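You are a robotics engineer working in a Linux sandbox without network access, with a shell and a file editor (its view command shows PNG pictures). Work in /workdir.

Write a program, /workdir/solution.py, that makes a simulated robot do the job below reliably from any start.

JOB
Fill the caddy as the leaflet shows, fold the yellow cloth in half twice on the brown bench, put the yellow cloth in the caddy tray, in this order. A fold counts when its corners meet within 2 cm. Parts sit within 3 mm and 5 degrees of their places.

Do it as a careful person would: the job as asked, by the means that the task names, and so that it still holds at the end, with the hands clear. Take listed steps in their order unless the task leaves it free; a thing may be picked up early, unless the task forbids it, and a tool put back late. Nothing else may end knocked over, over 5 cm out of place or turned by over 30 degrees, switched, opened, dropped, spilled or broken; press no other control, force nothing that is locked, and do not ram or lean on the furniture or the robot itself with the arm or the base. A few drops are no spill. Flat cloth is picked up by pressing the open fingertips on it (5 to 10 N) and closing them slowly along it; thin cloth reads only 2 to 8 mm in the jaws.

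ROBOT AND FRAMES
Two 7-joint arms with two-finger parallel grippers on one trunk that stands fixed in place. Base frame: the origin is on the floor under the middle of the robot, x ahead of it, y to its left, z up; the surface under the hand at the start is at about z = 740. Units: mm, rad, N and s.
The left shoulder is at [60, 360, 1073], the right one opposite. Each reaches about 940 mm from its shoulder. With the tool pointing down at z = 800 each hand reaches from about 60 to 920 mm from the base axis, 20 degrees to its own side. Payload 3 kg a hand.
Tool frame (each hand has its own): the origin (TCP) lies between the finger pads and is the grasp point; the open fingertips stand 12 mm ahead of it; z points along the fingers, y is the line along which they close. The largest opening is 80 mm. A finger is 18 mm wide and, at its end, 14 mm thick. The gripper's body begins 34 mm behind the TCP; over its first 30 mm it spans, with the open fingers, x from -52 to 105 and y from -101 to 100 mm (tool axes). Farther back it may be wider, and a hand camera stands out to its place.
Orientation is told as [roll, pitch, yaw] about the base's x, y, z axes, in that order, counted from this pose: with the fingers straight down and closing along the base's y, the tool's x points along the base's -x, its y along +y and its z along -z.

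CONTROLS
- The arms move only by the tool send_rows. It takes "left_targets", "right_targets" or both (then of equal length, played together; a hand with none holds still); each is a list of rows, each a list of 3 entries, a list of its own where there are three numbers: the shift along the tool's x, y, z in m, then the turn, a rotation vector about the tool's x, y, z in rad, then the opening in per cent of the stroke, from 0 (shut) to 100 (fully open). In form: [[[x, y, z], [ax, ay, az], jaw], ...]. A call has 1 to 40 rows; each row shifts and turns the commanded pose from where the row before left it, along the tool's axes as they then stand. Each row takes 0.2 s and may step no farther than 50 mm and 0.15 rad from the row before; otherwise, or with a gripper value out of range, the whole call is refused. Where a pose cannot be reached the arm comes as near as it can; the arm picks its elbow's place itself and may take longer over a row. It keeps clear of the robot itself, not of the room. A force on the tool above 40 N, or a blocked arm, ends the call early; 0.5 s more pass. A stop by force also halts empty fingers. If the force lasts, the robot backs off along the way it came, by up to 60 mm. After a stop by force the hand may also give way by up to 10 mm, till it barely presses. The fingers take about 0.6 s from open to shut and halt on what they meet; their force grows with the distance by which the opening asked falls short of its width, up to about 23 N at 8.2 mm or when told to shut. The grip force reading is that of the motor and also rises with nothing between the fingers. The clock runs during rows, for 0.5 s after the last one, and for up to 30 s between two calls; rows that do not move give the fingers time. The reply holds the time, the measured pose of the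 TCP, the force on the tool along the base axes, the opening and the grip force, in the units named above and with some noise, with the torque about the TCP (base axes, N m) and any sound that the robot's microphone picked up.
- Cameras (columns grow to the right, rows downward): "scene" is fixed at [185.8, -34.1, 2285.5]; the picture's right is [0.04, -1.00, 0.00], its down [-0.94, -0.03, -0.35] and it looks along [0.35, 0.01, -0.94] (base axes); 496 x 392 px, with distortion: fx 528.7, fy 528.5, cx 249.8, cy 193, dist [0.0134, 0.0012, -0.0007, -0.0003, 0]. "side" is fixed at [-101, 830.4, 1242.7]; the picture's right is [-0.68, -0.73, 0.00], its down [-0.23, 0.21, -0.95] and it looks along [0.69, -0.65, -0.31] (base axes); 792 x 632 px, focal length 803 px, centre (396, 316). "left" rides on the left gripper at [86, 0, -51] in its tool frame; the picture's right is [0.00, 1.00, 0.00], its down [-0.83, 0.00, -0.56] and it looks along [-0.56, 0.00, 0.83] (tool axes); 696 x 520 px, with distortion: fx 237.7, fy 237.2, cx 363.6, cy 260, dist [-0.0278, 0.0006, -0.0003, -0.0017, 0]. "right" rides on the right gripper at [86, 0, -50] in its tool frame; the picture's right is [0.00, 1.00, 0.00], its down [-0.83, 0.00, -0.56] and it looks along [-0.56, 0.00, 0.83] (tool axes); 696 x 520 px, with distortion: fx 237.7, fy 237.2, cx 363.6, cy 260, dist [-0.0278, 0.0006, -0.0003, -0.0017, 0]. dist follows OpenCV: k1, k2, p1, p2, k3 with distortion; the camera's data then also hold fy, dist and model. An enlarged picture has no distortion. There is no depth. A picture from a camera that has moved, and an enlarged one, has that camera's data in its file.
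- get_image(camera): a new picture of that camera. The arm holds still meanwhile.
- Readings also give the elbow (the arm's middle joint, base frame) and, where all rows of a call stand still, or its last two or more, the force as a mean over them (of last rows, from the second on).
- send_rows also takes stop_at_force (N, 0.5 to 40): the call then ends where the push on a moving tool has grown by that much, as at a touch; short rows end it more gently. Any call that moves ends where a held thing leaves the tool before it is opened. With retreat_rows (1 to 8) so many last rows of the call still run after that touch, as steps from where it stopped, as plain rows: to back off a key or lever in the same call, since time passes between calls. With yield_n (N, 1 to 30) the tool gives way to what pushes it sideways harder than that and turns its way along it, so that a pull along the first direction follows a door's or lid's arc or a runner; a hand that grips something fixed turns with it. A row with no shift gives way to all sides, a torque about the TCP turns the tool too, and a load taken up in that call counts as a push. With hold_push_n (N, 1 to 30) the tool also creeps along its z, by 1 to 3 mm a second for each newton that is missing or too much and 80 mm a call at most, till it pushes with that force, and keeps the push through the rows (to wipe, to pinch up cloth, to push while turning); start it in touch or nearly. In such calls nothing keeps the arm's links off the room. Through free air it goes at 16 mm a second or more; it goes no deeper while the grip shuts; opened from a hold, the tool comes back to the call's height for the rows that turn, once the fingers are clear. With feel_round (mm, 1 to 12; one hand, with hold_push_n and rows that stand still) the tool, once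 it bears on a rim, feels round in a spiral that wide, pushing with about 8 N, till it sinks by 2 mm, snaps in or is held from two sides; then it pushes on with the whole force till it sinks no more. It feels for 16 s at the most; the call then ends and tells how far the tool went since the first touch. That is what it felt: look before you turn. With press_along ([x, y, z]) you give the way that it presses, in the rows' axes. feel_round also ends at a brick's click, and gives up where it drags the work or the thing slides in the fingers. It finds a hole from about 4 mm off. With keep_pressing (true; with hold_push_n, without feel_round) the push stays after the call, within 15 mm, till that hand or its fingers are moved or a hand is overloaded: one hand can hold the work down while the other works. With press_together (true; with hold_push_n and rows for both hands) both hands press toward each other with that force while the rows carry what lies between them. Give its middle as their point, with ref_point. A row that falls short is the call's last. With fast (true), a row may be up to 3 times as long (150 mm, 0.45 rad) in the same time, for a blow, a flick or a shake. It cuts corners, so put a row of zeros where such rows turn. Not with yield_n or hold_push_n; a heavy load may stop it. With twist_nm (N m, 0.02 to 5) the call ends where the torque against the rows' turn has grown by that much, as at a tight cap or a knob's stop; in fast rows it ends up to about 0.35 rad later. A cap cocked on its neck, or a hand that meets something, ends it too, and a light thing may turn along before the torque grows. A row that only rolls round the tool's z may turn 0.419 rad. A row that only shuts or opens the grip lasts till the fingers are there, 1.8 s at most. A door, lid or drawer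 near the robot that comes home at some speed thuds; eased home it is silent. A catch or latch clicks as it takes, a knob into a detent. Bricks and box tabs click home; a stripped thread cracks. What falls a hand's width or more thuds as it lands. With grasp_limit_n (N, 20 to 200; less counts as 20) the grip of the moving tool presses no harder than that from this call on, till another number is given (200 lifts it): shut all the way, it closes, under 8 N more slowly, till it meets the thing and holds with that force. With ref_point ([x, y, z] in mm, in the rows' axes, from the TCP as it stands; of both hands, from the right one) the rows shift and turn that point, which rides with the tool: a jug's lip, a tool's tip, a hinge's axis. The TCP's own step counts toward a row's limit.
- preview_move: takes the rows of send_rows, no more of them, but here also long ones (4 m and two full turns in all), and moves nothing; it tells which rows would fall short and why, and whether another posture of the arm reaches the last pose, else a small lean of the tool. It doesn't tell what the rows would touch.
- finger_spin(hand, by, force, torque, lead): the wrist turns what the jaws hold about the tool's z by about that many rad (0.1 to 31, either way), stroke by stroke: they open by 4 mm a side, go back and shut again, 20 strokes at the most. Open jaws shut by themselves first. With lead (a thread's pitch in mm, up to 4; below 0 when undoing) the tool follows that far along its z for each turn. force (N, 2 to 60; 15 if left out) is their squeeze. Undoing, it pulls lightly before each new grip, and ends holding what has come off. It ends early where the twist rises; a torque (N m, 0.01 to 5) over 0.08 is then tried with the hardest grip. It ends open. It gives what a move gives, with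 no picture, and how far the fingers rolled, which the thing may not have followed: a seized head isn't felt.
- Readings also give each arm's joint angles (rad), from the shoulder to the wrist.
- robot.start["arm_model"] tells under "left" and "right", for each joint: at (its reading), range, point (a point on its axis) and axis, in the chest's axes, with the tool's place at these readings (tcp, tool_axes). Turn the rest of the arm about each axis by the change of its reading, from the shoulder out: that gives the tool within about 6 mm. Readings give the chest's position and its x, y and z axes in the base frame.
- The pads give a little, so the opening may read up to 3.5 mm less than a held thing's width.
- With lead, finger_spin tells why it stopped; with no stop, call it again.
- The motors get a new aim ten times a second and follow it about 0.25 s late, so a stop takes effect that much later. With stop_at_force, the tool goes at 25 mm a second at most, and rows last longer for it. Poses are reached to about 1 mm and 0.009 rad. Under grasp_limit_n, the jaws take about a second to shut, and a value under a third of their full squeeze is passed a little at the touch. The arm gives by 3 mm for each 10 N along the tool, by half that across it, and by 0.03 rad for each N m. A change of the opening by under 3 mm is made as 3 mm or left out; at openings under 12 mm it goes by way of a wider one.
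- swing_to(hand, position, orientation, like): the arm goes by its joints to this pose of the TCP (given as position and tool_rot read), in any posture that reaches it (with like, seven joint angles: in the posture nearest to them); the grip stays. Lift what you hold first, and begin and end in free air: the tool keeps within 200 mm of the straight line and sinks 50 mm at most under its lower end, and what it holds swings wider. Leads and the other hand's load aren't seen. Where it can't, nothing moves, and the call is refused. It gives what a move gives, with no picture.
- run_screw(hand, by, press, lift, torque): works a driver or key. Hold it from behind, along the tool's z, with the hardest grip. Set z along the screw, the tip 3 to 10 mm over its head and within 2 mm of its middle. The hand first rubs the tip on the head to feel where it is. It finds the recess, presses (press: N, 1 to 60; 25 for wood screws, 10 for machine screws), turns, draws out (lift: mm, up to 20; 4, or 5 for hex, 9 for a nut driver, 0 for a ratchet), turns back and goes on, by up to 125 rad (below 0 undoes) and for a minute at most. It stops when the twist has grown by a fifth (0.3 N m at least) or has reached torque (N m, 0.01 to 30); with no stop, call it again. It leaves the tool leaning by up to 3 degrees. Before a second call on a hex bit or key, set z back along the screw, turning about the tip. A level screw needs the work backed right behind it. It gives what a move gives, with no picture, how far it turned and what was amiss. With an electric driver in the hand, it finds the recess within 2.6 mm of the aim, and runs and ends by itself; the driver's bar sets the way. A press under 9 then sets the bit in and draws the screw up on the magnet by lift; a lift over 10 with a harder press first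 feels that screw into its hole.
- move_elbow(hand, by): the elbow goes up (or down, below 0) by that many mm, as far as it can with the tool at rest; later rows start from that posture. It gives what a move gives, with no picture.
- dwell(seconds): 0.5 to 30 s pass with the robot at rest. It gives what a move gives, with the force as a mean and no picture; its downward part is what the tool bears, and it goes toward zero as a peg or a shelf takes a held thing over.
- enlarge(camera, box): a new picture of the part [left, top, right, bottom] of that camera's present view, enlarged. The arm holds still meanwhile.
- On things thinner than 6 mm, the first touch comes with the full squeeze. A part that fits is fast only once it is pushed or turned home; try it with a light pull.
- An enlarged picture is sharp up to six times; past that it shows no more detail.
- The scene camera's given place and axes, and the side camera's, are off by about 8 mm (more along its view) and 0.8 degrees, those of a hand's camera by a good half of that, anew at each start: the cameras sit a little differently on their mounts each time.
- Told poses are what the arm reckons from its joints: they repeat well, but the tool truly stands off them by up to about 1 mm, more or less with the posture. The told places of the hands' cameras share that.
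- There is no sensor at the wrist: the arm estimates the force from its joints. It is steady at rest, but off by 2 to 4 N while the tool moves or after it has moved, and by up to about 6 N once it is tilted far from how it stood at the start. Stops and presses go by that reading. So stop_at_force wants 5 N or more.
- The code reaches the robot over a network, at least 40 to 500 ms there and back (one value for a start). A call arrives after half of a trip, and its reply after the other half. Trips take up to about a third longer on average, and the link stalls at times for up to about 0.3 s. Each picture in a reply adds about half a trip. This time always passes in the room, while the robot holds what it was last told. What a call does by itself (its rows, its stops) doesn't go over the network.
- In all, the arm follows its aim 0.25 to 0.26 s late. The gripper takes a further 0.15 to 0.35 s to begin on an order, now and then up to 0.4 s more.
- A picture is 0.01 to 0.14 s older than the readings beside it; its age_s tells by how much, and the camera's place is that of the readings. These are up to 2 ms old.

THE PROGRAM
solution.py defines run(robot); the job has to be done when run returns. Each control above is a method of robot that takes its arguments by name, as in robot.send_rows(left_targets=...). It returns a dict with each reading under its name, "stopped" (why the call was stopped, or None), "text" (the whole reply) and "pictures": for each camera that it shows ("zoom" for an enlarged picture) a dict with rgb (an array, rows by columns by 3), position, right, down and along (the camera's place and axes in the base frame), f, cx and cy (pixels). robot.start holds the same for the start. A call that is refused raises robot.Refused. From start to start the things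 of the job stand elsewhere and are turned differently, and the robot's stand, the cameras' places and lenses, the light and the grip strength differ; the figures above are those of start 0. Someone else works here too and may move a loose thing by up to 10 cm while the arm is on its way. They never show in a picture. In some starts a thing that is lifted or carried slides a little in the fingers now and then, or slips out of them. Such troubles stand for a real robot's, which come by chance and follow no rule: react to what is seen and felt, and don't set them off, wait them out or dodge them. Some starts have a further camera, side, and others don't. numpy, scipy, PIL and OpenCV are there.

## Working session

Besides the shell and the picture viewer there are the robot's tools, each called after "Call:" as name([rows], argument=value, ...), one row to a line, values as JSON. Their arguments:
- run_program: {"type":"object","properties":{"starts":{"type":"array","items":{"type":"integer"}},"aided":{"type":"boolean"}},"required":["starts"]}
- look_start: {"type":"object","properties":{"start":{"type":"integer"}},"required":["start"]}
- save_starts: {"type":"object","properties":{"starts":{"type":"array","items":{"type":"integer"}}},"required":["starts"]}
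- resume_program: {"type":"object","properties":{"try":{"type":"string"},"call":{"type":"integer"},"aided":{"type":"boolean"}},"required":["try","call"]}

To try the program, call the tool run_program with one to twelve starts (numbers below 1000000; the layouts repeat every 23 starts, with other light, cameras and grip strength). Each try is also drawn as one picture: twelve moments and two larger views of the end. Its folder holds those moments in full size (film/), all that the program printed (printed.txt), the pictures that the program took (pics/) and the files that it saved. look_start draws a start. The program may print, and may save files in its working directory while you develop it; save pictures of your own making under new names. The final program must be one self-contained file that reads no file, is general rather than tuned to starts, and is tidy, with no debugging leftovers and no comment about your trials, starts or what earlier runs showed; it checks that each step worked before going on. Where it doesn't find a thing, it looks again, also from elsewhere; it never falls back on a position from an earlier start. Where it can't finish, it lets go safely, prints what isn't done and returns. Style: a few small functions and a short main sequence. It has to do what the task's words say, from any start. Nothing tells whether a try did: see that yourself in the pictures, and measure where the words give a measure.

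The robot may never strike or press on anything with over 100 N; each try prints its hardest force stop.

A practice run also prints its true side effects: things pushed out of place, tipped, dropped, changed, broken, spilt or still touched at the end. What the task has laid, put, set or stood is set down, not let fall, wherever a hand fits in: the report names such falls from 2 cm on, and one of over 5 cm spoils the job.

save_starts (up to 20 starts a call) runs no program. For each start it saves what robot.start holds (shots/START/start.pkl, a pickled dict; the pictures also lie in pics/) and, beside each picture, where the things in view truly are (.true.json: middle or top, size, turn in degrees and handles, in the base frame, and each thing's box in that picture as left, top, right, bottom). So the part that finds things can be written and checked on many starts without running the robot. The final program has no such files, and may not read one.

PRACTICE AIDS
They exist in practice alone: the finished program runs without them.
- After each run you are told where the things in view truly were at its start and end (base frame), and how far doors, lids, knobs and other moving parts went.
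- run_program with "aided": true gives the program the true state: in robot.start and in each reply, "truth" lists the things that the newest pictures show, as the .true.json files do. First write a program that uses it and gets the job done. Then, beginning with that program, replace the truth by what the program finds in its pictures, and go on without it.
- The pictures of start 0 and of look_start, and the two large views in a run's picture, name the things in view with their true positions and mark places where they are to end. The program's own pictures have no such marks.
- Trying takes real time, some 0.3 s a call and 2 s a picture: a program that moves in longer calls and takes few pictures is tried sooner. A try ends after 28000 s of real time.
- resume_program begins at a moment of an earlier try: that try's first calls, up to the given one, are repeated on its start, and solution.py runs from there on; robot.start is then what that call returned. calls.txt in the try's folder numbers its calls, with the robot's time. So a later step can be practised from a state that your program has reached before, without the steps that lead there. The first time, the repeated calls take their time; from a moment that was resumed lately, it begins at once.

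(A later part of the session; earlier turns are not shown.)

```bash
cd /workdir; cat dev/cloth.py | tail -n +331
```

```text
def spread(bot, scene, cloth, hold):
    """Lifts the cloth with both hands, stretches it, and draws it over the bench's front edge.

    Returns {hand: (where it let go, the thickness that it held)}."""
    log("hold", {h: (g[0][:2].round(), round(np.degrees(g[1])), round(g[2], 2)) for h, g in hold.grips.items()})
    follow(bot, hold.approach)
    pinch(bot, cloth, hold.grips)
    follow(bot, hold.lift, step=35)
    hold.stretch(bot)
    front, late, end, stroke = (scene.lane(x, hold.span + 15) + z * UP for x, z in ((-80, 315), (158, 40), (245, 10), (285, 7)))
    follow(bot, [hold.pose(front)] * 4, step=24)
    follow(bot, [hold.pose(front - 168 * UP), hold.pose(late, 0.12), hold.pose(end, 0.25)], within=40, step=24)
    held = {h: (hold.side(h, end + [25, 0, 0]), bot.gap(h)) for h in HANDS}
    log("laid", gaps(bot), trc(bot))
    bot.both({h: [(None, None, 26)] for h in HANDS})
    bot.both(paths([hold.pose(stroke, 0.25, 26)]), step=14)
    follow(bot, [raised(bot, 140)], within=40)
    return held


def drag_out(bot, scene, hand):
    """Lifts the cloth with the one hand that holds it, and lays it out along the bench; returns where it let go."""
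    withdraw(bot, other(hand))
    stations = [at(bot.pos(hand), max(bot.pos(hand)[2], BENCH + 330)), scene.lane(90) + [0, -150, 400], scene.lane(130) + [0, 215, 30]]
    poses = [{hand: (*within_reach(hand, place, aim(bearing(hand, place), 0.35)), 0)} for place in stations]
    follow(bot, [{hand: raised(bot, 120)[hand]}] + poses, step=30)
    bot.grip(hand, 60)
    return {hand: (bot.pos(hand), 0)}


def shake_out(bot, scene, cloth, places):
    """Takes the cloth with one hand, at the first of the places that it reaches, and lays it anew."""
    for place, hand in product(places, HANDS):
        spots = cloth.spots_near(hand, place, bearing(hand, place) + SIDE[hand] * 0.8, scene.front)
        for _, grip, _ in stances(hand, scene, spots)[:12:6]:
            approach = [{other(hand): parked(other(hand)), **standing({hand: grip}, z, PINCH)} for z in (170, 140, 0)]
            if bot.reaches(paths(approach)):
                log("shake")
                follow(bot, approach[:2])
                pinch(bot, cloth, {hand: grip})
                return drag_out(bot, scene, hand)
    raise Trouble("the cloth is out of reach")


def open_out(bot, scene, cloth, held, doubt):
    """One step toward a flat cloth; doubt counts the steps that have not helped. Returns where the hands let go."""
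    pairs = [] if cloth.area < 0.4 * SIZE ** 2 and doubt % 3 == 2 else tip_pairs(cloth, held, doubt)
    hold = next((hold for hold in opening_holds(scene, cloth, pairs, held, doubt) if bot.reaches(hold.way)), None)
    if hold:
        return spread(bot, scene, cloth, hold)
    last = np.mean([cloth.middle] + [place for place, _ in held.values()], 0)
    tips = sorted(cloth.tips(), key=lambda tip: -norm(tip[0] - last) - CHANCE.uniform(0, 60) - 40 * tip[1])
    return shake_out(bot, scene, cloth, [tip for tip, _ in tips] + [cloth.middle])


# ---------------------------------------------------------------- folding and stowing

ELBOW_OUT = [-0.3, 0.7, 0.6, 2.4, -2.4, 0.7, 1.0]


def slide(bot, cloth, poses):
    """Presses the fingertips lightly on the cloth at the first of the poses, and slides it along the others."""
    def lifted(pose, height):
        return {h: (position + height * UP, axes, opening) for h, (position, axes, opening) in pose.items()}

    follow(bot, [lifted(poses[0], 140)] * 2)
    check_unmoved(bot, "left", cloth)
    follow(bot, [lifted(poses[0], 14)] * 2, step=30)
    rows = bot.rows(paths([lifted(pose, 14) for pose in poses[1:]]), 9, 0.09)
    rest = [[[0, 0, 0], [0, 0, 0], poses[0]["left"][2] / 0.8]]
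    bot.play({h: 7 * rest + rows[h] + 2 * rest for h in rows}, hold_push_n=9)
    bot.both(paths([lifted(poses[-1], 120)]))
    log("slid", trc(bot))


def steer(bot, cloth, way):
    """Slides the folded cloth with the open left hand through [(place, yaw), ...]; returns the last place."""
    slide(bot, cloth, [{"left": tool_at(at(place, BENCH), aim(yaw), 80)} for place, yaw in way])
    return way[-1][0]


def turn_round(bot, scene, cloth):
    """Turns the doubled cloth by a right angle, so that its open side is on the left; returns where it then lies."""
    heading, square_on = heading_of(*cloth.corners()[:2]), -np.pi / 2 - 0.035
    return steer(bot, cloth, [(cloth.middle, heading), (scene.lane(180, 200), heading), (scene.lane(180, 200), square_on),
                              (scene.lane(175, 137), square_on)])


def is_doubled(cloth):
    return norm(np.subtract(*cloth.corners()[:2])) < 0.75 * SIZE


def overhang_for(cloth):
    """How far the cloth is to stand out over the bench's front: the thicker it is, the less it droops."""
    return 22.0 if cloth.area < 0.37 * SIZE ** 2 else 18.0


def slide_out(bot, scene, cloth):
    """Slides the cloth till its near edge overhangs the bench's front; returns where it then lies."""
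    near = cloth.corners()[:2]
    heading = heading_of(*near)
    if is_doubled(cloth):
        return steer(bot, cloth, [(near.mean(0) + 60 * ahead(heading), heading), (scene.lane(60 - overhang_for(cloth), 137), 0)])
    outward = (norm(near[0] - near[1]) / 2 - 16) * vec(1, -1)[:, None]
    ends = (near.mean(0) + 42 * ahead(heading), heading), (scene.lane(42 - overhang_for(cloth)), 0)
    slide(bot, cloth, [{h: tool_at(at(point, BENCH), cloth_axes(h, yaw, 0.17)) for h, point in zip(HANDS, middle + outward * ahead(yaw + np.pi / 2))}
                       for middle, yaw in ends])
    return scene.lane(130)


def overhangs(scene, cloth):
    """Whether the cloth's near edge is ready to be taken from the front."""
    left, right = cloth.corners()[:2]
    log("overhang", round(scene.front - left[0], 1), round(scene.front - right[0], 1))
    spare = scene.front - vec(left[0], right[0]) - overhang_for(cloth) + 2
    return (np.abs(spare) < overhang_for(cloth) - vec(13.5, 11.5)).all() and right[1] > scene.caddy[1] + 205


def clipping(points, height, lean, opening=0.0):
    """Poses of hands that lean back, with the tips of their lower fingers this high over the points {hand: point}."""
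    ys = [point[1] for point in points.values()]
    tilts = {h: (0.15 * (np.ptp(ys) < 150) - SIDE[h] * np.mean(ys) / 1200) * (len(points) > 1) for h in points}
    axes = {h: cloth_axes(h, 0, tilts[h], lean) for h in points}
    shift = opening / 2 * vec(np.cos(lean), 0, np.sin(lean))
    return {h: (at(point, BENCH + height) + shift - 12 * axes[h][:, 2], axes[h], opening) for h, point in points.items()}


def shifted(points, x, outward=0.0):
    return {h: point + [x, SIDE[h] * outward, 0] for h, point in points.items()}


def clip(bot, cloth, points, leans):
    """Takes an edge that overhangs the bench by its faces, hand by hand: the lower finger lifts it, the upper one closes on it.

    Returns the lean, out of those given, that the arms allow."""
    for hand, (position, axes, _) in list(clipping(shifted(points, -60), 150, leans[0], 64).items())[::-1]:
        bot.swing(hand, position + [0, 50 * SIDE[hand], 0], axes, ELBOW_OUT)
    check_unmoved(bot, "right", cloth)
    ways = {lean: [clipping(shifted(points, x), -30, lean, 64) for x in (-55, -6)] for lean in leans}
    lean = next((lean for lean in leans if bot.reaches(paths(ways[lean]))), None)
    if lean is None:
        raise Trouble("the edge of the cloth is out of reach")
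    follow(bot, ways[lean][:1] * 2)
    follow(bot, ways[lean][1:] * 2, step=15)
    for hand in points:
        follow(bot, [{hand: clipping(points, 3, lean, 54)[hand]}] * 2, step=10)
        follow(bot, [{hand: clipping(points, 3, lean, opening)[hand]} for opening in (44, 34, 24, 15, 7, 0, 0, 0)])
        log("posture", hand, vec(*bot.state[hand + "_joint angles"]), bot.state[hand + "_elbow"], bot.pos(hand) - clipping(points, 3, lean)[hand][0])
    log("clipped", lean, gaps(bot), [p[:2].round(1) for p in points.values()], trc(bot))
    return lean


def unclip(bot, points, height, lean):
    follow(bot, [clipping(points, height, lean, 28)] * 4)
    follow(bot, [clipping(shifted(points, -50), height - 4, lean - 0.2, 28)], within=30, step=10)
    follow(bot, [clipping(shifted(points, -60, 20), 150, 0.4, 28)])


def fold(bot, scene, cloth):
    """Lifts the cloth by its overhanging end, draws the other end onto the bench, and lays the first back on it.

    Returns where it then lies."""
    doubled, corners = is_doubled(cloth), cloth.corners()[:2]
    along, inset = unit(cloth.corners()[[3, 2]] - corners), vec((0, -16, 0), (0, 32 if doubled else 16, 0))
    depth = (scene.front - 3 - corners[:, :1]) / along[:, :1]
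    clips = dict(zip(HANDS, corners + depth * along + inset))
    log("depth", depth.ravel(), corners[:, :2].round(1).tolist())
    lean = clip(bot, cloth, clips, (0.7, 0.6, 0.5))
    if min(map(bot.gap, HANDS)) < (2.4 if doubled else 1.0):
        unclip(bot, clips, 3, lean)
        raise Trouble("a layer was left out")
    follow(bot, [clipping(clips, 40, lean), clipping(shifted(clips, -20), 200, 0.4), clipping(shifted(clips, -67), 290, 0.3)]
           + [clipping(shifted(clips, -67), 200, 0.3)] * 3, step=20, spin=0.1)
    log("hang", gaps(bot), trc(bot))
    follow(bot, [clipping(shifted(clips, 163), 90, 0.4), clipping(shifted(clips, 282 if doubled else 298), 47, 0.5)], within=25, step=18)
    follow(bot, [clipping(shifted(clips, 185), 138, 0.17)] * 2, within=25, step=14, spin=0.08)
    under = vec(*[Outline(bot.look(h), clips[h], reach=125).corners()[k] for k, h in enumerate(HANDS)])
    log("apex", under[:, :2].round(1).tolist(), gaps(bot), trc(bot))
    if norm(under - corners - [40, 0, 0]).max() > 55:
        under = corners + [40, 0, 0]
    fall_back = vec(10.5, 2, 0) if doubled else vec(10, 4, 0)
    left, right = under + (inset + depth * [1, 0, 0] + fall_back) @ turn(heading_of(*under) * UP).T
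    goal = {"left": right + min(norm(left - right), norm(clips["left"] - clips["right"]) + 2) * unit(left - right), "right": right}
    follow(bot, [clipping(shifted(goal, 70), 90, 0.5), clipping(shifted(goal, 20), 45, lean)] + [clipping(goal, 18, lean)] * 2, step=12, spin=0.08)
    log("laid", gaps(bot), [p[:2].round(1) for p in goal.values()], [(bot.pos(h) - clipping(goal, 18, lean)[h][0]).round(1) for h in HANDS], trc(bot))
    unclip(bot, goal, 18, lean)
    return under.mean(0) + [80, 0, 0]


def clip_point(cloth):
    """Where the near edge of the twice folded cloth is taken: beside its open corner."""
    left, right = cloth.corners()[:2]
    return left + 45 * unit(right - left)


def into_tray(scene, y, z, lean, opening=0.0):
    """The right hand's pose, turned to face left, with the tip of its lower finger over the tray."""
    tray = scene.caddy + scene.caddy_axes @ TRAY - [35, 0, 0]
    tilt = np.clip((12 - min(spare_reach("right", tray + [0, dy, 30], aim(np.pi)) for dy in (-90, 190))) / 170, 0, 0.25)
    axes = turn([lean, 0, 0]) @ aim(np.pi, -tilt)
    return {"right": (tray + [0, y, z] + opening / 2 * vec(0, np.cos(lean), np.sin(lean)) - 12 * axes[:, 2], axes, opening)}


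def stow(bot, scene, cloth):
    """Takes all layers of the folded cloth where it overhangs the bench, and draws it over the tray's left wall."""
    point = {"right": vec(scene.front - 3, clip_point(cloth)[1], BENCH)}
    withdraw(bot, "left")
    lean = clip(bot, cloth, point, (0.8, 0.7, 0.6))
    if bot.gap("right") < 3.6:
        unclip(bot, point, 3, lean)
        raise Trouble("a layer was left out")
    follow(bot, [clipping(point, 40, lean), clipping(shifted(point, 40), 210, 0.1)] + [into_tray(scene, 190, 205, 0.1)] * 4, step=18, spin=0.11)
    log("hang", gaps(bot), trc(bot))
    way = (190, 150, 0.1), (130, 115, 0.15), (70, 78, 0.2), (-5, 36, 0.25), (-50, 17, 0.25), (-50, 17, 0.25)
    follow(bot, [into_tray(scene, *place) for place in way], step=12)
    log("laid", gaps(bot), trc(bot))
    follow(bot, [into_tray(scene, -50, 17, 0.25, 22)] * 4)
    follow(bot, [into_tray(scene, *place, 22) for place in ((-74, 30, 0.25), (-85, 60, 0.25), (-85, 180, 0.1))], step=10)
    return scene.lane(160)


def see_tray(bot, scene):
    """The outline of the cloth in the tray."""
    tray = scene.caddy + scene.caddy_axes @ TRAY
    follow(bot, [{"right": viewpoint("right", tray + [20, 0, 0], np.pi, 1000, 60)}] * 2)
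    cloth = Outline(bot.look("right", tray + square(130, 130)), tray, tray[2] + 4, 200)
    log("TRAY", rel(bot))
    return cloth


def corners_meet(bot, cloth):
    """Looks closely at the open corner of the twice folded cloth, on the bench or in the tray."""
    hand, k, offset, yaw = ("left", 0, (-15, 15, 85), -np.pi / 4) if cloth.level == BENCH else ("right", 1, (-25, 35, 165), np.pi / 2)
    corner = cloth.corners()[k]
    follow(bot, [{hand: (*within_reach(hand, corner + offset, aim(yaw)), 80)}] * 2)
    apart = stagger(bot.look(hand, corner + 0.25 * (cloth.middle - corner) + square(45, 45)), cloth, k)
    log("CLOSE", round(apart, 1), rel(bot))
    return apart < 18 or DEV_NO_REDO


def recover(bot, scene):
    """Lays down whatever cloth a hand still holds; returns where it let go."""
    for hand in HANDS:
        if holds_cloth(bot, hand):
            try:
                return drag_out(bot, scene, hand)
            except Trouble as trouble:
                log("TROUBLE in recover", trouble)
    return {}


WHOLE, HALF = (SIZE - 24, SIZE + 14), (SIZE / 2 - 22, SIZE / 2 + 16)


def next_step(bot, scene, cloth, folds, tries):
    """What is to be done next with a cloth that has got so many folds; it is opened out unless it looks as they should leave it."""
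    if folds == 1 and cloth.oblong(WHOLE, HALF):
        return turn_round
    if folds == 0 and cloth.lies_open(drooping=tries > 0) or folds == 1 and cloth.oblong(HALF, WHOLE):
        return fold if overhangs(scene, cloth) else slide_out
    if folds == 2 and cloth.oblong(HALF, HALF) and (tries > 0 or corners_meet(bot, cloth)):
        return stow if overhangs(scene, cloth) else slide_out
    return open_out


def fold_and_stow(bot, scene):
    """Opens the cloth out, folds it twice and puts it in the tray; looks after each step, and starts over where one has failed."""
    find_front(bot, scene)
    folds, tries, near, held, best, doubt = None, 0, scene.cloth, {}, 0, 0
    for _ in range(STEPS):
        cloth, near = see_cloth(bot, scene, near), scene.lane(160)
        try:
            step = next_step(bot, scene, cloth, folds, tries) if tries < 6 else open_out
            log("STATE", folds, step.__name__, tries, doubt, rel(bot))
            tries += 1
            if step == open_out:
                folds, tries = 0, 0
                best, doubt = (cloth.area, 0) if cloth.area > 1.06 * best else (0.95 * best, doubt + 1)
                held = open_out(bot, scene, cloth, held, doubt)
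                continue
            near = step(bot, scene, cloth)
            if step == fold:
                folds, tries, held, best = folds + 1, 0, {}, 0
            if step == stow:
                folds, cloth = None, see_tray(bot, scene)
                if cloth.oblong(HALF, HALF) and corners_meet(bot, cloth):
                    return
                held, near = shake_out(bot, scene, cloth, [cloth.middle]), scene.lane(160)
        except Trouble as trouble:
            log("TROUBLE", trouble, gaps(bot), trc(bot))
            held = recover(bot, scene) or held
    raise Trouble("the cloth is not folded")


STEPS = 40
DEV_NO_REDO = False
```

```bash
cd /workdir; for f in dbg e3 quick c17 c18 g1 g5 tops; do echo "#### $f"; cat dev/$f.py; done; cat dev/b.sh dev/sh.sh
```

```text
#### dbg


# ---- dev only
import pickle, traceback, time, re
LOG = []
VIEWS = []
BOT = [None]
np.set_printoptions(suppress=True, linewidth=200, precision=2)


def log(*a):
    LOG.append(f"[{BOT[0].state['time_s']:.0f} c{BOT[0].calls}] " + " ".join(str(x) for x in a).replace("array", "").replace("np.float64", "").replace("np.float32", ""))
    open("log.txt", "w").write("\n".join(LOG) + "\n")


def truth(bot, key):
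    for t in bot.state.get("truth") or []:
        if t["name"].endswith(key):
            return t


def tr(bot, part):
    t = truth(bot, part.name.split()[-1])
    return t and f"TRUE {t['centre']} tilt {t['tilt']} z {t['foot_top_z']}"


def trc(bot):
    t = truth(bot, "cloth")
    return t and f"TRUE {[[int(x) for x in c] for c in t['own_corners']]} open {t['lies_open']} top {t['top_z']}"


def gaps(bot):
    return [round(bot.gap(h), 1) for h in HANDS]


def rel(bot):
    if not truth(bot, "cloth"):
        return None
    c = vec(*truth(bot, "cloth")["own_corners"])
    d = norm(c[:, None, :2] - c[:, :2])
    return f"HALF {np.sort(d, 1)[:, 1].max():.0f} MISS {d.max():.0f} {c.astype(int).tolist()}"


_call, _look, _init = Bot.call, Bot.look, Bot.__init__


def call_(self, name, **args):
    r = _call(self, name, **args)
    self.calls += 1
    if r.get("stopped") and "as much as was asked" not in r["stopped"]:
        log("STOPPED", r["stopped"][:200])
    return r


def look_(self, *a, **k):
    v = _look(self, *a, **k)
    pic = dict(v.picture)
    pic["rgb"] = cv2.imencode(".png", pic["rgb"])[1]
    VIEWS.append(dict(pic=pic, hand=v.hand, tool=v.tool, mount=self.mount.get(v.hand), mounts=dict(self.mount), truth=self.state.get("truth"), call=self.calls, t=self.state["time_s"]))
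    return v


def init_(self, robot):
    self.calls = 0
    BOT[0] = self
    _init(self, robot)


Bot.call, Bot.look, Bot.__init__ = call_, look_, init_
_run = run


def run(robot):
    t0 = time.time()
    try:
        _run(robot)
    except Exception:
        log(traceback.format_exc())
        print(traceback.format_exc()[-60:])
    log("real", round(time.time() - t0))
    pickle.dump(VIEWS, open("views.pkl", "wb"))
#### e3


def run(robot):
    bot, scene = Bot(robot), Scene()
    fill_caddy(bot, scene)
    bot.look("right")
#### quick


# ---- dev only: throw the parts off the bench
def quick_clear(bot, scene):
    calibrate_cameras(bot, scene, survey(bot, scene))
    y0 = max(0, scene.caddy[1] + 390)
    for part, foot in sorted(scene.feet.items(), key=lambda f: -f[0].height):
        if foot[1] > y0 + 420:
            continue
        hand = "left"
        for tilt in (0.15, 0.3, 0.45, 0.6, 0.7):
            axes = aim(bearing(hand, foot), tilt)
            if spare_reach(hand, foot + part.hold * UP, axes) > 5:
                break
        bot.both({"left": [(at(foot, 920), axes, 80)], "right": [parked("right")]}, step=140, spin=0.4, fast=True)
        bot.move(hand, (foot + part.hold * UP, axes, 80))
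        bot.grip(hand, 0)
        bot.move(hand, (at(foot, 980), None, None), (vec(400, 560, 980), aim(), None), step=140, spin=0.4, fast=True)
        bot.grip(hand, 80)
    scene.feet = {p: at(scene.hole(p), SEAT) for p in PARTS}
    scene.seated = list(PARTS)


def corners(bot):
    return vec(*truth(bot, "cloth")["own_corners"])
#### c17


_open_out = open_out
T0 = []


def open_out(*a):
    if time.time() - T0[0] > 1650:
        raise Exception("out of time")
    return _open_out(*a)


def run(robot):
    T0.append(time.time())
    bot = Bot(robot)
    scene = Scene()
    quick_clear(bot, scene)
    fold_and_stow(bot, scene)
#### c18


def run(robot):
    bot, scene = resumed(robot)
    near = scene.lane(160)
    for step in (slide_out, fold, turn_round, slide_out, fold, slide_out, stow):
        cloth = see_cloth(bot, scene, near)
        cloth.oblong((0, 1), (0, 1))
        log("STATE", step.__name__, overhangs(scene, cloth), rel(bot))
        near = step(bot, scene, cloth)
    see_tray(bot, scene).oblong((0, 1), (0, 1))
#### g1
from tops import *
import tops as T
def carries(run):
    V=load(run); L=open(f'/workdir/runs/{run}/log.txt').read().split('\n')
    byc={v['call']:v for v in V}; out=[]; cur=None
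    import re
    for l in L:
        m=re.match(r'\[\d+ c(\d+)\] (\S+) (.*)',l)
        if not m: continue
        c,k,rest=int(m[1]),m[2],m[3]
        if k=='PLAN':
            cur=dict(part=[p for p in PARTS if rest.startswith(p.name)][0],spots=[],A=None,B=[],run=run,res=[]); out.append(cur)
        elif k=='spot': cur['spots'].append(byc[c])
        elif k=='A': cur['A']=byc[c]
        elif k=='slide': cur['B'].append((byc[c-1],byc[c]))
        elif k in('INSERT','stand'): cur['res'].append((k,rest))
    return [c for c in out if c['A'] and len(c['spots'])==3]
def tru(v,part):
    t=[x for x in v['truth'] or [] if x['name'].endswith(part.name.split()[-1])]
    return t[0] if t else None
RUNS=['007_start%d'%k for k in (0,1,3,7,9,18)]
if __name__=='__main__':
    ims=[]
    for run in RUNS:
        for c in carries(run):
            if c['res'] and c['res'][0][0]=='INSERT' and c['part'] in PARTS[3:]+[PARTS[2]]:
                ims.append(c['B'][0][1]['pic']['rgb'][...,::-1].copy())
    mont(ims[:20],'/workdir/dev/m.png',5,400)
#### g5
from g1 import *
ims=[]
for r in sorted(glob.glob('/workdir/runs/064*'))+sorted(glob.glob('/workdir/runs/007*')):
    run=os.path.basename(r); done=set()
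    for v in load(run):
        for p in PARTS:
            t=tru(v,p)
            if t and t['tilt']>30 and t['centre'][2]>700 and p not in done and 'dist' in v['pic'] and v['tool'][0][2]>990:
                V=mkview(v); c=vec(*t['centre']); px=V.pixels(c)
                if norm(c-V.eye)<480 and V.shows(px[None])[0]:
                    done.add(p); im=v['pic']['rgb'][...,::-1].copy(); cv2.circle(im,tuple(px.astype(int)),50,(0,0,255),1); cv2.putText(im,f"{run} c{v['call']} {p.name}",(5,22),0,.8,(0,0,255),2); ims.append(im); print(run,v['call'],t)
mont(ims,'/workdir/dev/m.png',4,500)
#### tops
import sys,glob,os; sys.path.insert(0,'/workdir/dev')
from lv import *
for f in ('core','items','fill','cloth'): exec(open(f'/workdir/dev/{f}.py').read())
np.set_printoptions(suppress=True,precision=1,linewidth=200)
log=lambda *a:None
def mkview(v): return View(v['pic'],v['mount'],v['hand'],v['tool'])
def cloth_truth(v):
    t=[x for x in v['truth'] or [] if 'cloth' in x['name']]
    return t[0] if t else None
def tops(pattern):
    out=[]; last=None
    for r in sorted(glob.glob(f'/workdir/runs/{pattern}')):
        for v in load(os.path.basename(r)):
            t=cloth_truth(v)
            if v['hand']=='left' and abs(v['tool'][0][2]-1080)<5 and v['tool'][2]>70 and t and t['own_corners']!=last:
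                out.append((os.path.basename(r),v)); last=t['own_corners']
    return out
cd /workdir; f=""; for n in "$@"; do f="$f dev/$n.py"; done; cat $f > solution.py && python -c "import solution" && wc -l solution.py
# short log: sh dev/sh.sh RUN [grep pattern]
grep -v "^    \|^  File" /workdir/runs/$1/log.txt | grep -e "${2:-.}" | sed -e 's/ open [0-9].*//' -e 's/^\[\([0-9]*\) c/[\1 /' -e 's/\], \[/|/g' -e 's/, / /g' -e 's/  */ /g' | cut -c1-${3:-170}
```

```bash
cd /workdir/dev; python g5.py; cat lv.py; cat kin.py; cat k5.py
```

```text
064_start15 34 {'name': 'door oil bottle', 'centre': [798.0, 583.0, 760.0], 'size': [40.0, 40.0, 100.0], 'yaw': -44.0, 'tilt': 90, 'foot_top_z': [738.0, 782.0]}
064_start18 103 {'name': 'filler stick', 'centre': [581.0, -631.0, 754.0], 'size': [29.0, 29.0, 78.0], 'yaw': 16.0, 'tilt': 89, 'foot_top_z': [737.0, 772.0]}
064_start18 211 {'name': 'lock graphite puffer', 'centre': [806.0, 36.0, 752.0], 'size': [24.0, 24.0, 96.0], 'yaw': 71.0, 'tilt': 90, 'foot_top_z': [735.0, 769.0]}
064_start3 101 {'name': 'filler stick', 'centre': [552.0, 9.0, 754.0], 'size': [29.0, 29.0, 78.0], 'yaw': -44.0, 'tilt': 89, 'foot_top_z': [736.0, 773.0]}
064_start4 30 {'name': 'door oil bottle', 'centre': [530.0, -143.0, 760.0], 'size': [40.0, 40.0, 100.0], 'yaw': -35.0, 'tilt': 90, 'foot_top_z': [733.0, 786.0]}
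064_start64 123 {'name': 'lock graphite puffer', 'centre': [771.0, -461.0, 752.0], 'size': [24.0, 24.0, 96.0], 'yaw': 53.0, 'tilt': 90, 'foot_top_z': [739.0, 765.0]}
064_start7 62 {'name': 'round wax brush', 'centre': [690.0, -287.0, 751.0], 'size': [23.0, 23.0, 121.0], 'yaw': 122.0, 'tilt': 89, 'foot_top_z': [735.0, 766.0]}
007_start0 233 {'name': 'lock graphite puffer', 'centre': [668.0, 99.0, 752.0], 'size': [24.0, 24.0, 96.0], 'yaw': 4.0, 'tilt': 90, 'foot_top_z': [735.0, 769.0]}
007_start1 298 {'name': 'lock graphite puffer', 'centre': [599.0, -364.0, 752.0], 'size': [24.0, 24.0, 96.0], 'yaw': -179.0, 'tilt': 90, 'foot_top_z': [739.0, 765.0]}
007_start7 190 {'name': 'lock graphite puffer', 'centre': [644.0, 36.0, 752.0], 'size': [24.0, 24.0, 96.0], 'yaw': -84.0, 'tilt': 90, 'foot_top_z': [737.0, 767.0]}
import pickle,sys,cv2,numpy as np
sys.path.insert(0,'/workdir/dev')
from mont import mont
def load(run):
    V=pickle.load(open(f'/workdir/runs/{run}/views.pkl','rb'))
    for v in V: v['pic']['rgb']=cv2.imdecode(v['pic']['rgb'],1)
    return V
if __name__=='__main__':
    ims=[]
    for a in sys.argv[3:]:
        run,cs=a.split(':'); V={v['call']:v for v in load(run)}
        for c in (cs.split(',') if cs!='all' else V):
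            im=V[int(c)]['pic']['rgb'][...,::-1].copy(); cv2.putText(im,f"{run.split('_')[1]} c{c}",(5,22),0,.8,(0,0,255),2); ims.append(im)
    mont(ims,'/workdir/dev/m.png',int(sys.argv[1]),int(sys.argv[2]))
import pickle,sys; sys.path.insert(0,'/workdir')
import numpy as np
from solution import *
S=pickle.load(open('/workdir/shots/1/start.pkl','rb')); M=S['arm_model']; chest=np.array(S['chest position'],float)
def fk(h,q):
    m=M[h]; R=np.eye(3); t=np.zeros(3); pts=[]
    for k in range(7):
        a=np.array(m['axis'][k],float); p=np.array(m['point'][k],float)
        pts.append(R@p+t+chest)
        r=turn(a/np.linalg.norm(a)*(q[k]-m['at'][k])); t=t+R@(p-r@p); R=R@r
    return R@np.array(m['tcp'])+t+chest, R@np.array(m['tool_axes']).T, pts
def ik(h,pos,axes,n=60,seed=0):
    lo,hi=np.array(M[h]['range']).T; rng=np.random.default_rng(seed); out=[]
    for _ in range(n):
        def f(q):
            p,R,_=fk(h,q); return np.r_[(p-pos)/100,Rotation.from_matrix(axes.T@R).as_rotvec()*3]
        r=least_squares(f,rng.uniform(lo,hi),bounds=(lo,hi),max_nfev=60)
        if r.cost<1e-5: out.append((min((r.x-lo).min(),(hi-r.x).min()),r.x,fk(h,r.x)[2][3]))
    return sorted(out,key=lambda o:-o[0])
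if __name__=='__main__':
    np.set_printoptions(precision=2,suppress=True,linewidth=200)
    print(M['left']['range']); print(fk('left',S['left_joint angles'])[:2],S['left_position'])
    for h,y in (('left',242),('right',138),('left',60),('right',-45)):
        for lean in (0.7,1.05):
            a=cloth_axes(h,0,0.15,lean)
            for m,q,e in ik(h,vec(490,y,740)-12*a[:,2],a,24)[:4]: print(h,y,lean,round(m,2),q,e.round())
from kin import *
np.set_printoptions(precision=2,suppress=True,linewidth=200)
print(np.array(M['left']['range']).tolist())
lo,hi=np.array(M['left']['range']).T
def track(h,poses,q):
    worst=9
    for pos,axes in poses:
        q0=q.copy()
        def f(q):
            p,R,_=fk(h,q); return np.r_[(p-pos)/100,Rotation.from_matrix(axes.T@R).as_rotvec()*3,0.01*(q-q0),0.3*np.maximum(0,0.15-np.minimum(q-lo,hi-q))]
        r=least_squares(f,np.clip(q,lo+1e-3,hi-1e-3),bounds=(lo,hi),max_nfev=25); q=r.x
        if norm(r.fun[:6])>0.05: return None,np.minimum(q-lo,hi-q).argmin()+1
    return q,np.minimum(q-lo,hi-q).min()
q0=np.array(S['left_joint angles'])
for P in ((640,360),(640,100),(640,-50),(800,360)):
    s=''
    for yaw in np.radians(np.arange(-210,121,30)):
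        poses=[(vec(470,540,1060)*(1-t)+t*vec(*P,900),aim(t*yaw,-0.73*t)) for t in np.linspace(0,1,7)]+[(vec(*P,757),aim(yaw,-0.73))]
        q,m=track('left',poses,q0)
        s+=f" {np.degrees(yaw):.0f}:"+(f"J{m}" if q is None else f"ok({q[4]:.1f},{q[5]:.1f},{q[6]:.1f})")
    print(P,s)
for P in ((640,360),(640,100),(575,0)):
    s=''
    for yaw in np.radians(np.arange(-120,61,30)):
        poses=[(vec(470,540,1060)*(1-t)+t*vec(*P,900),aim(t*yaw,0.84*t)) for t in np.linspace(0,1,7)]+[(vec(*P,800),aim(yaw,0.84))]
        q,m=track('left',poses,q0)
        s+=f" {np.degrees(yaw):.0f}:"+(f"J{m}" if q is None else f"ok({q[4]:.1f},{q[5]:.1f},{q[6]:.1f})")
    print('stand',P,s)
```

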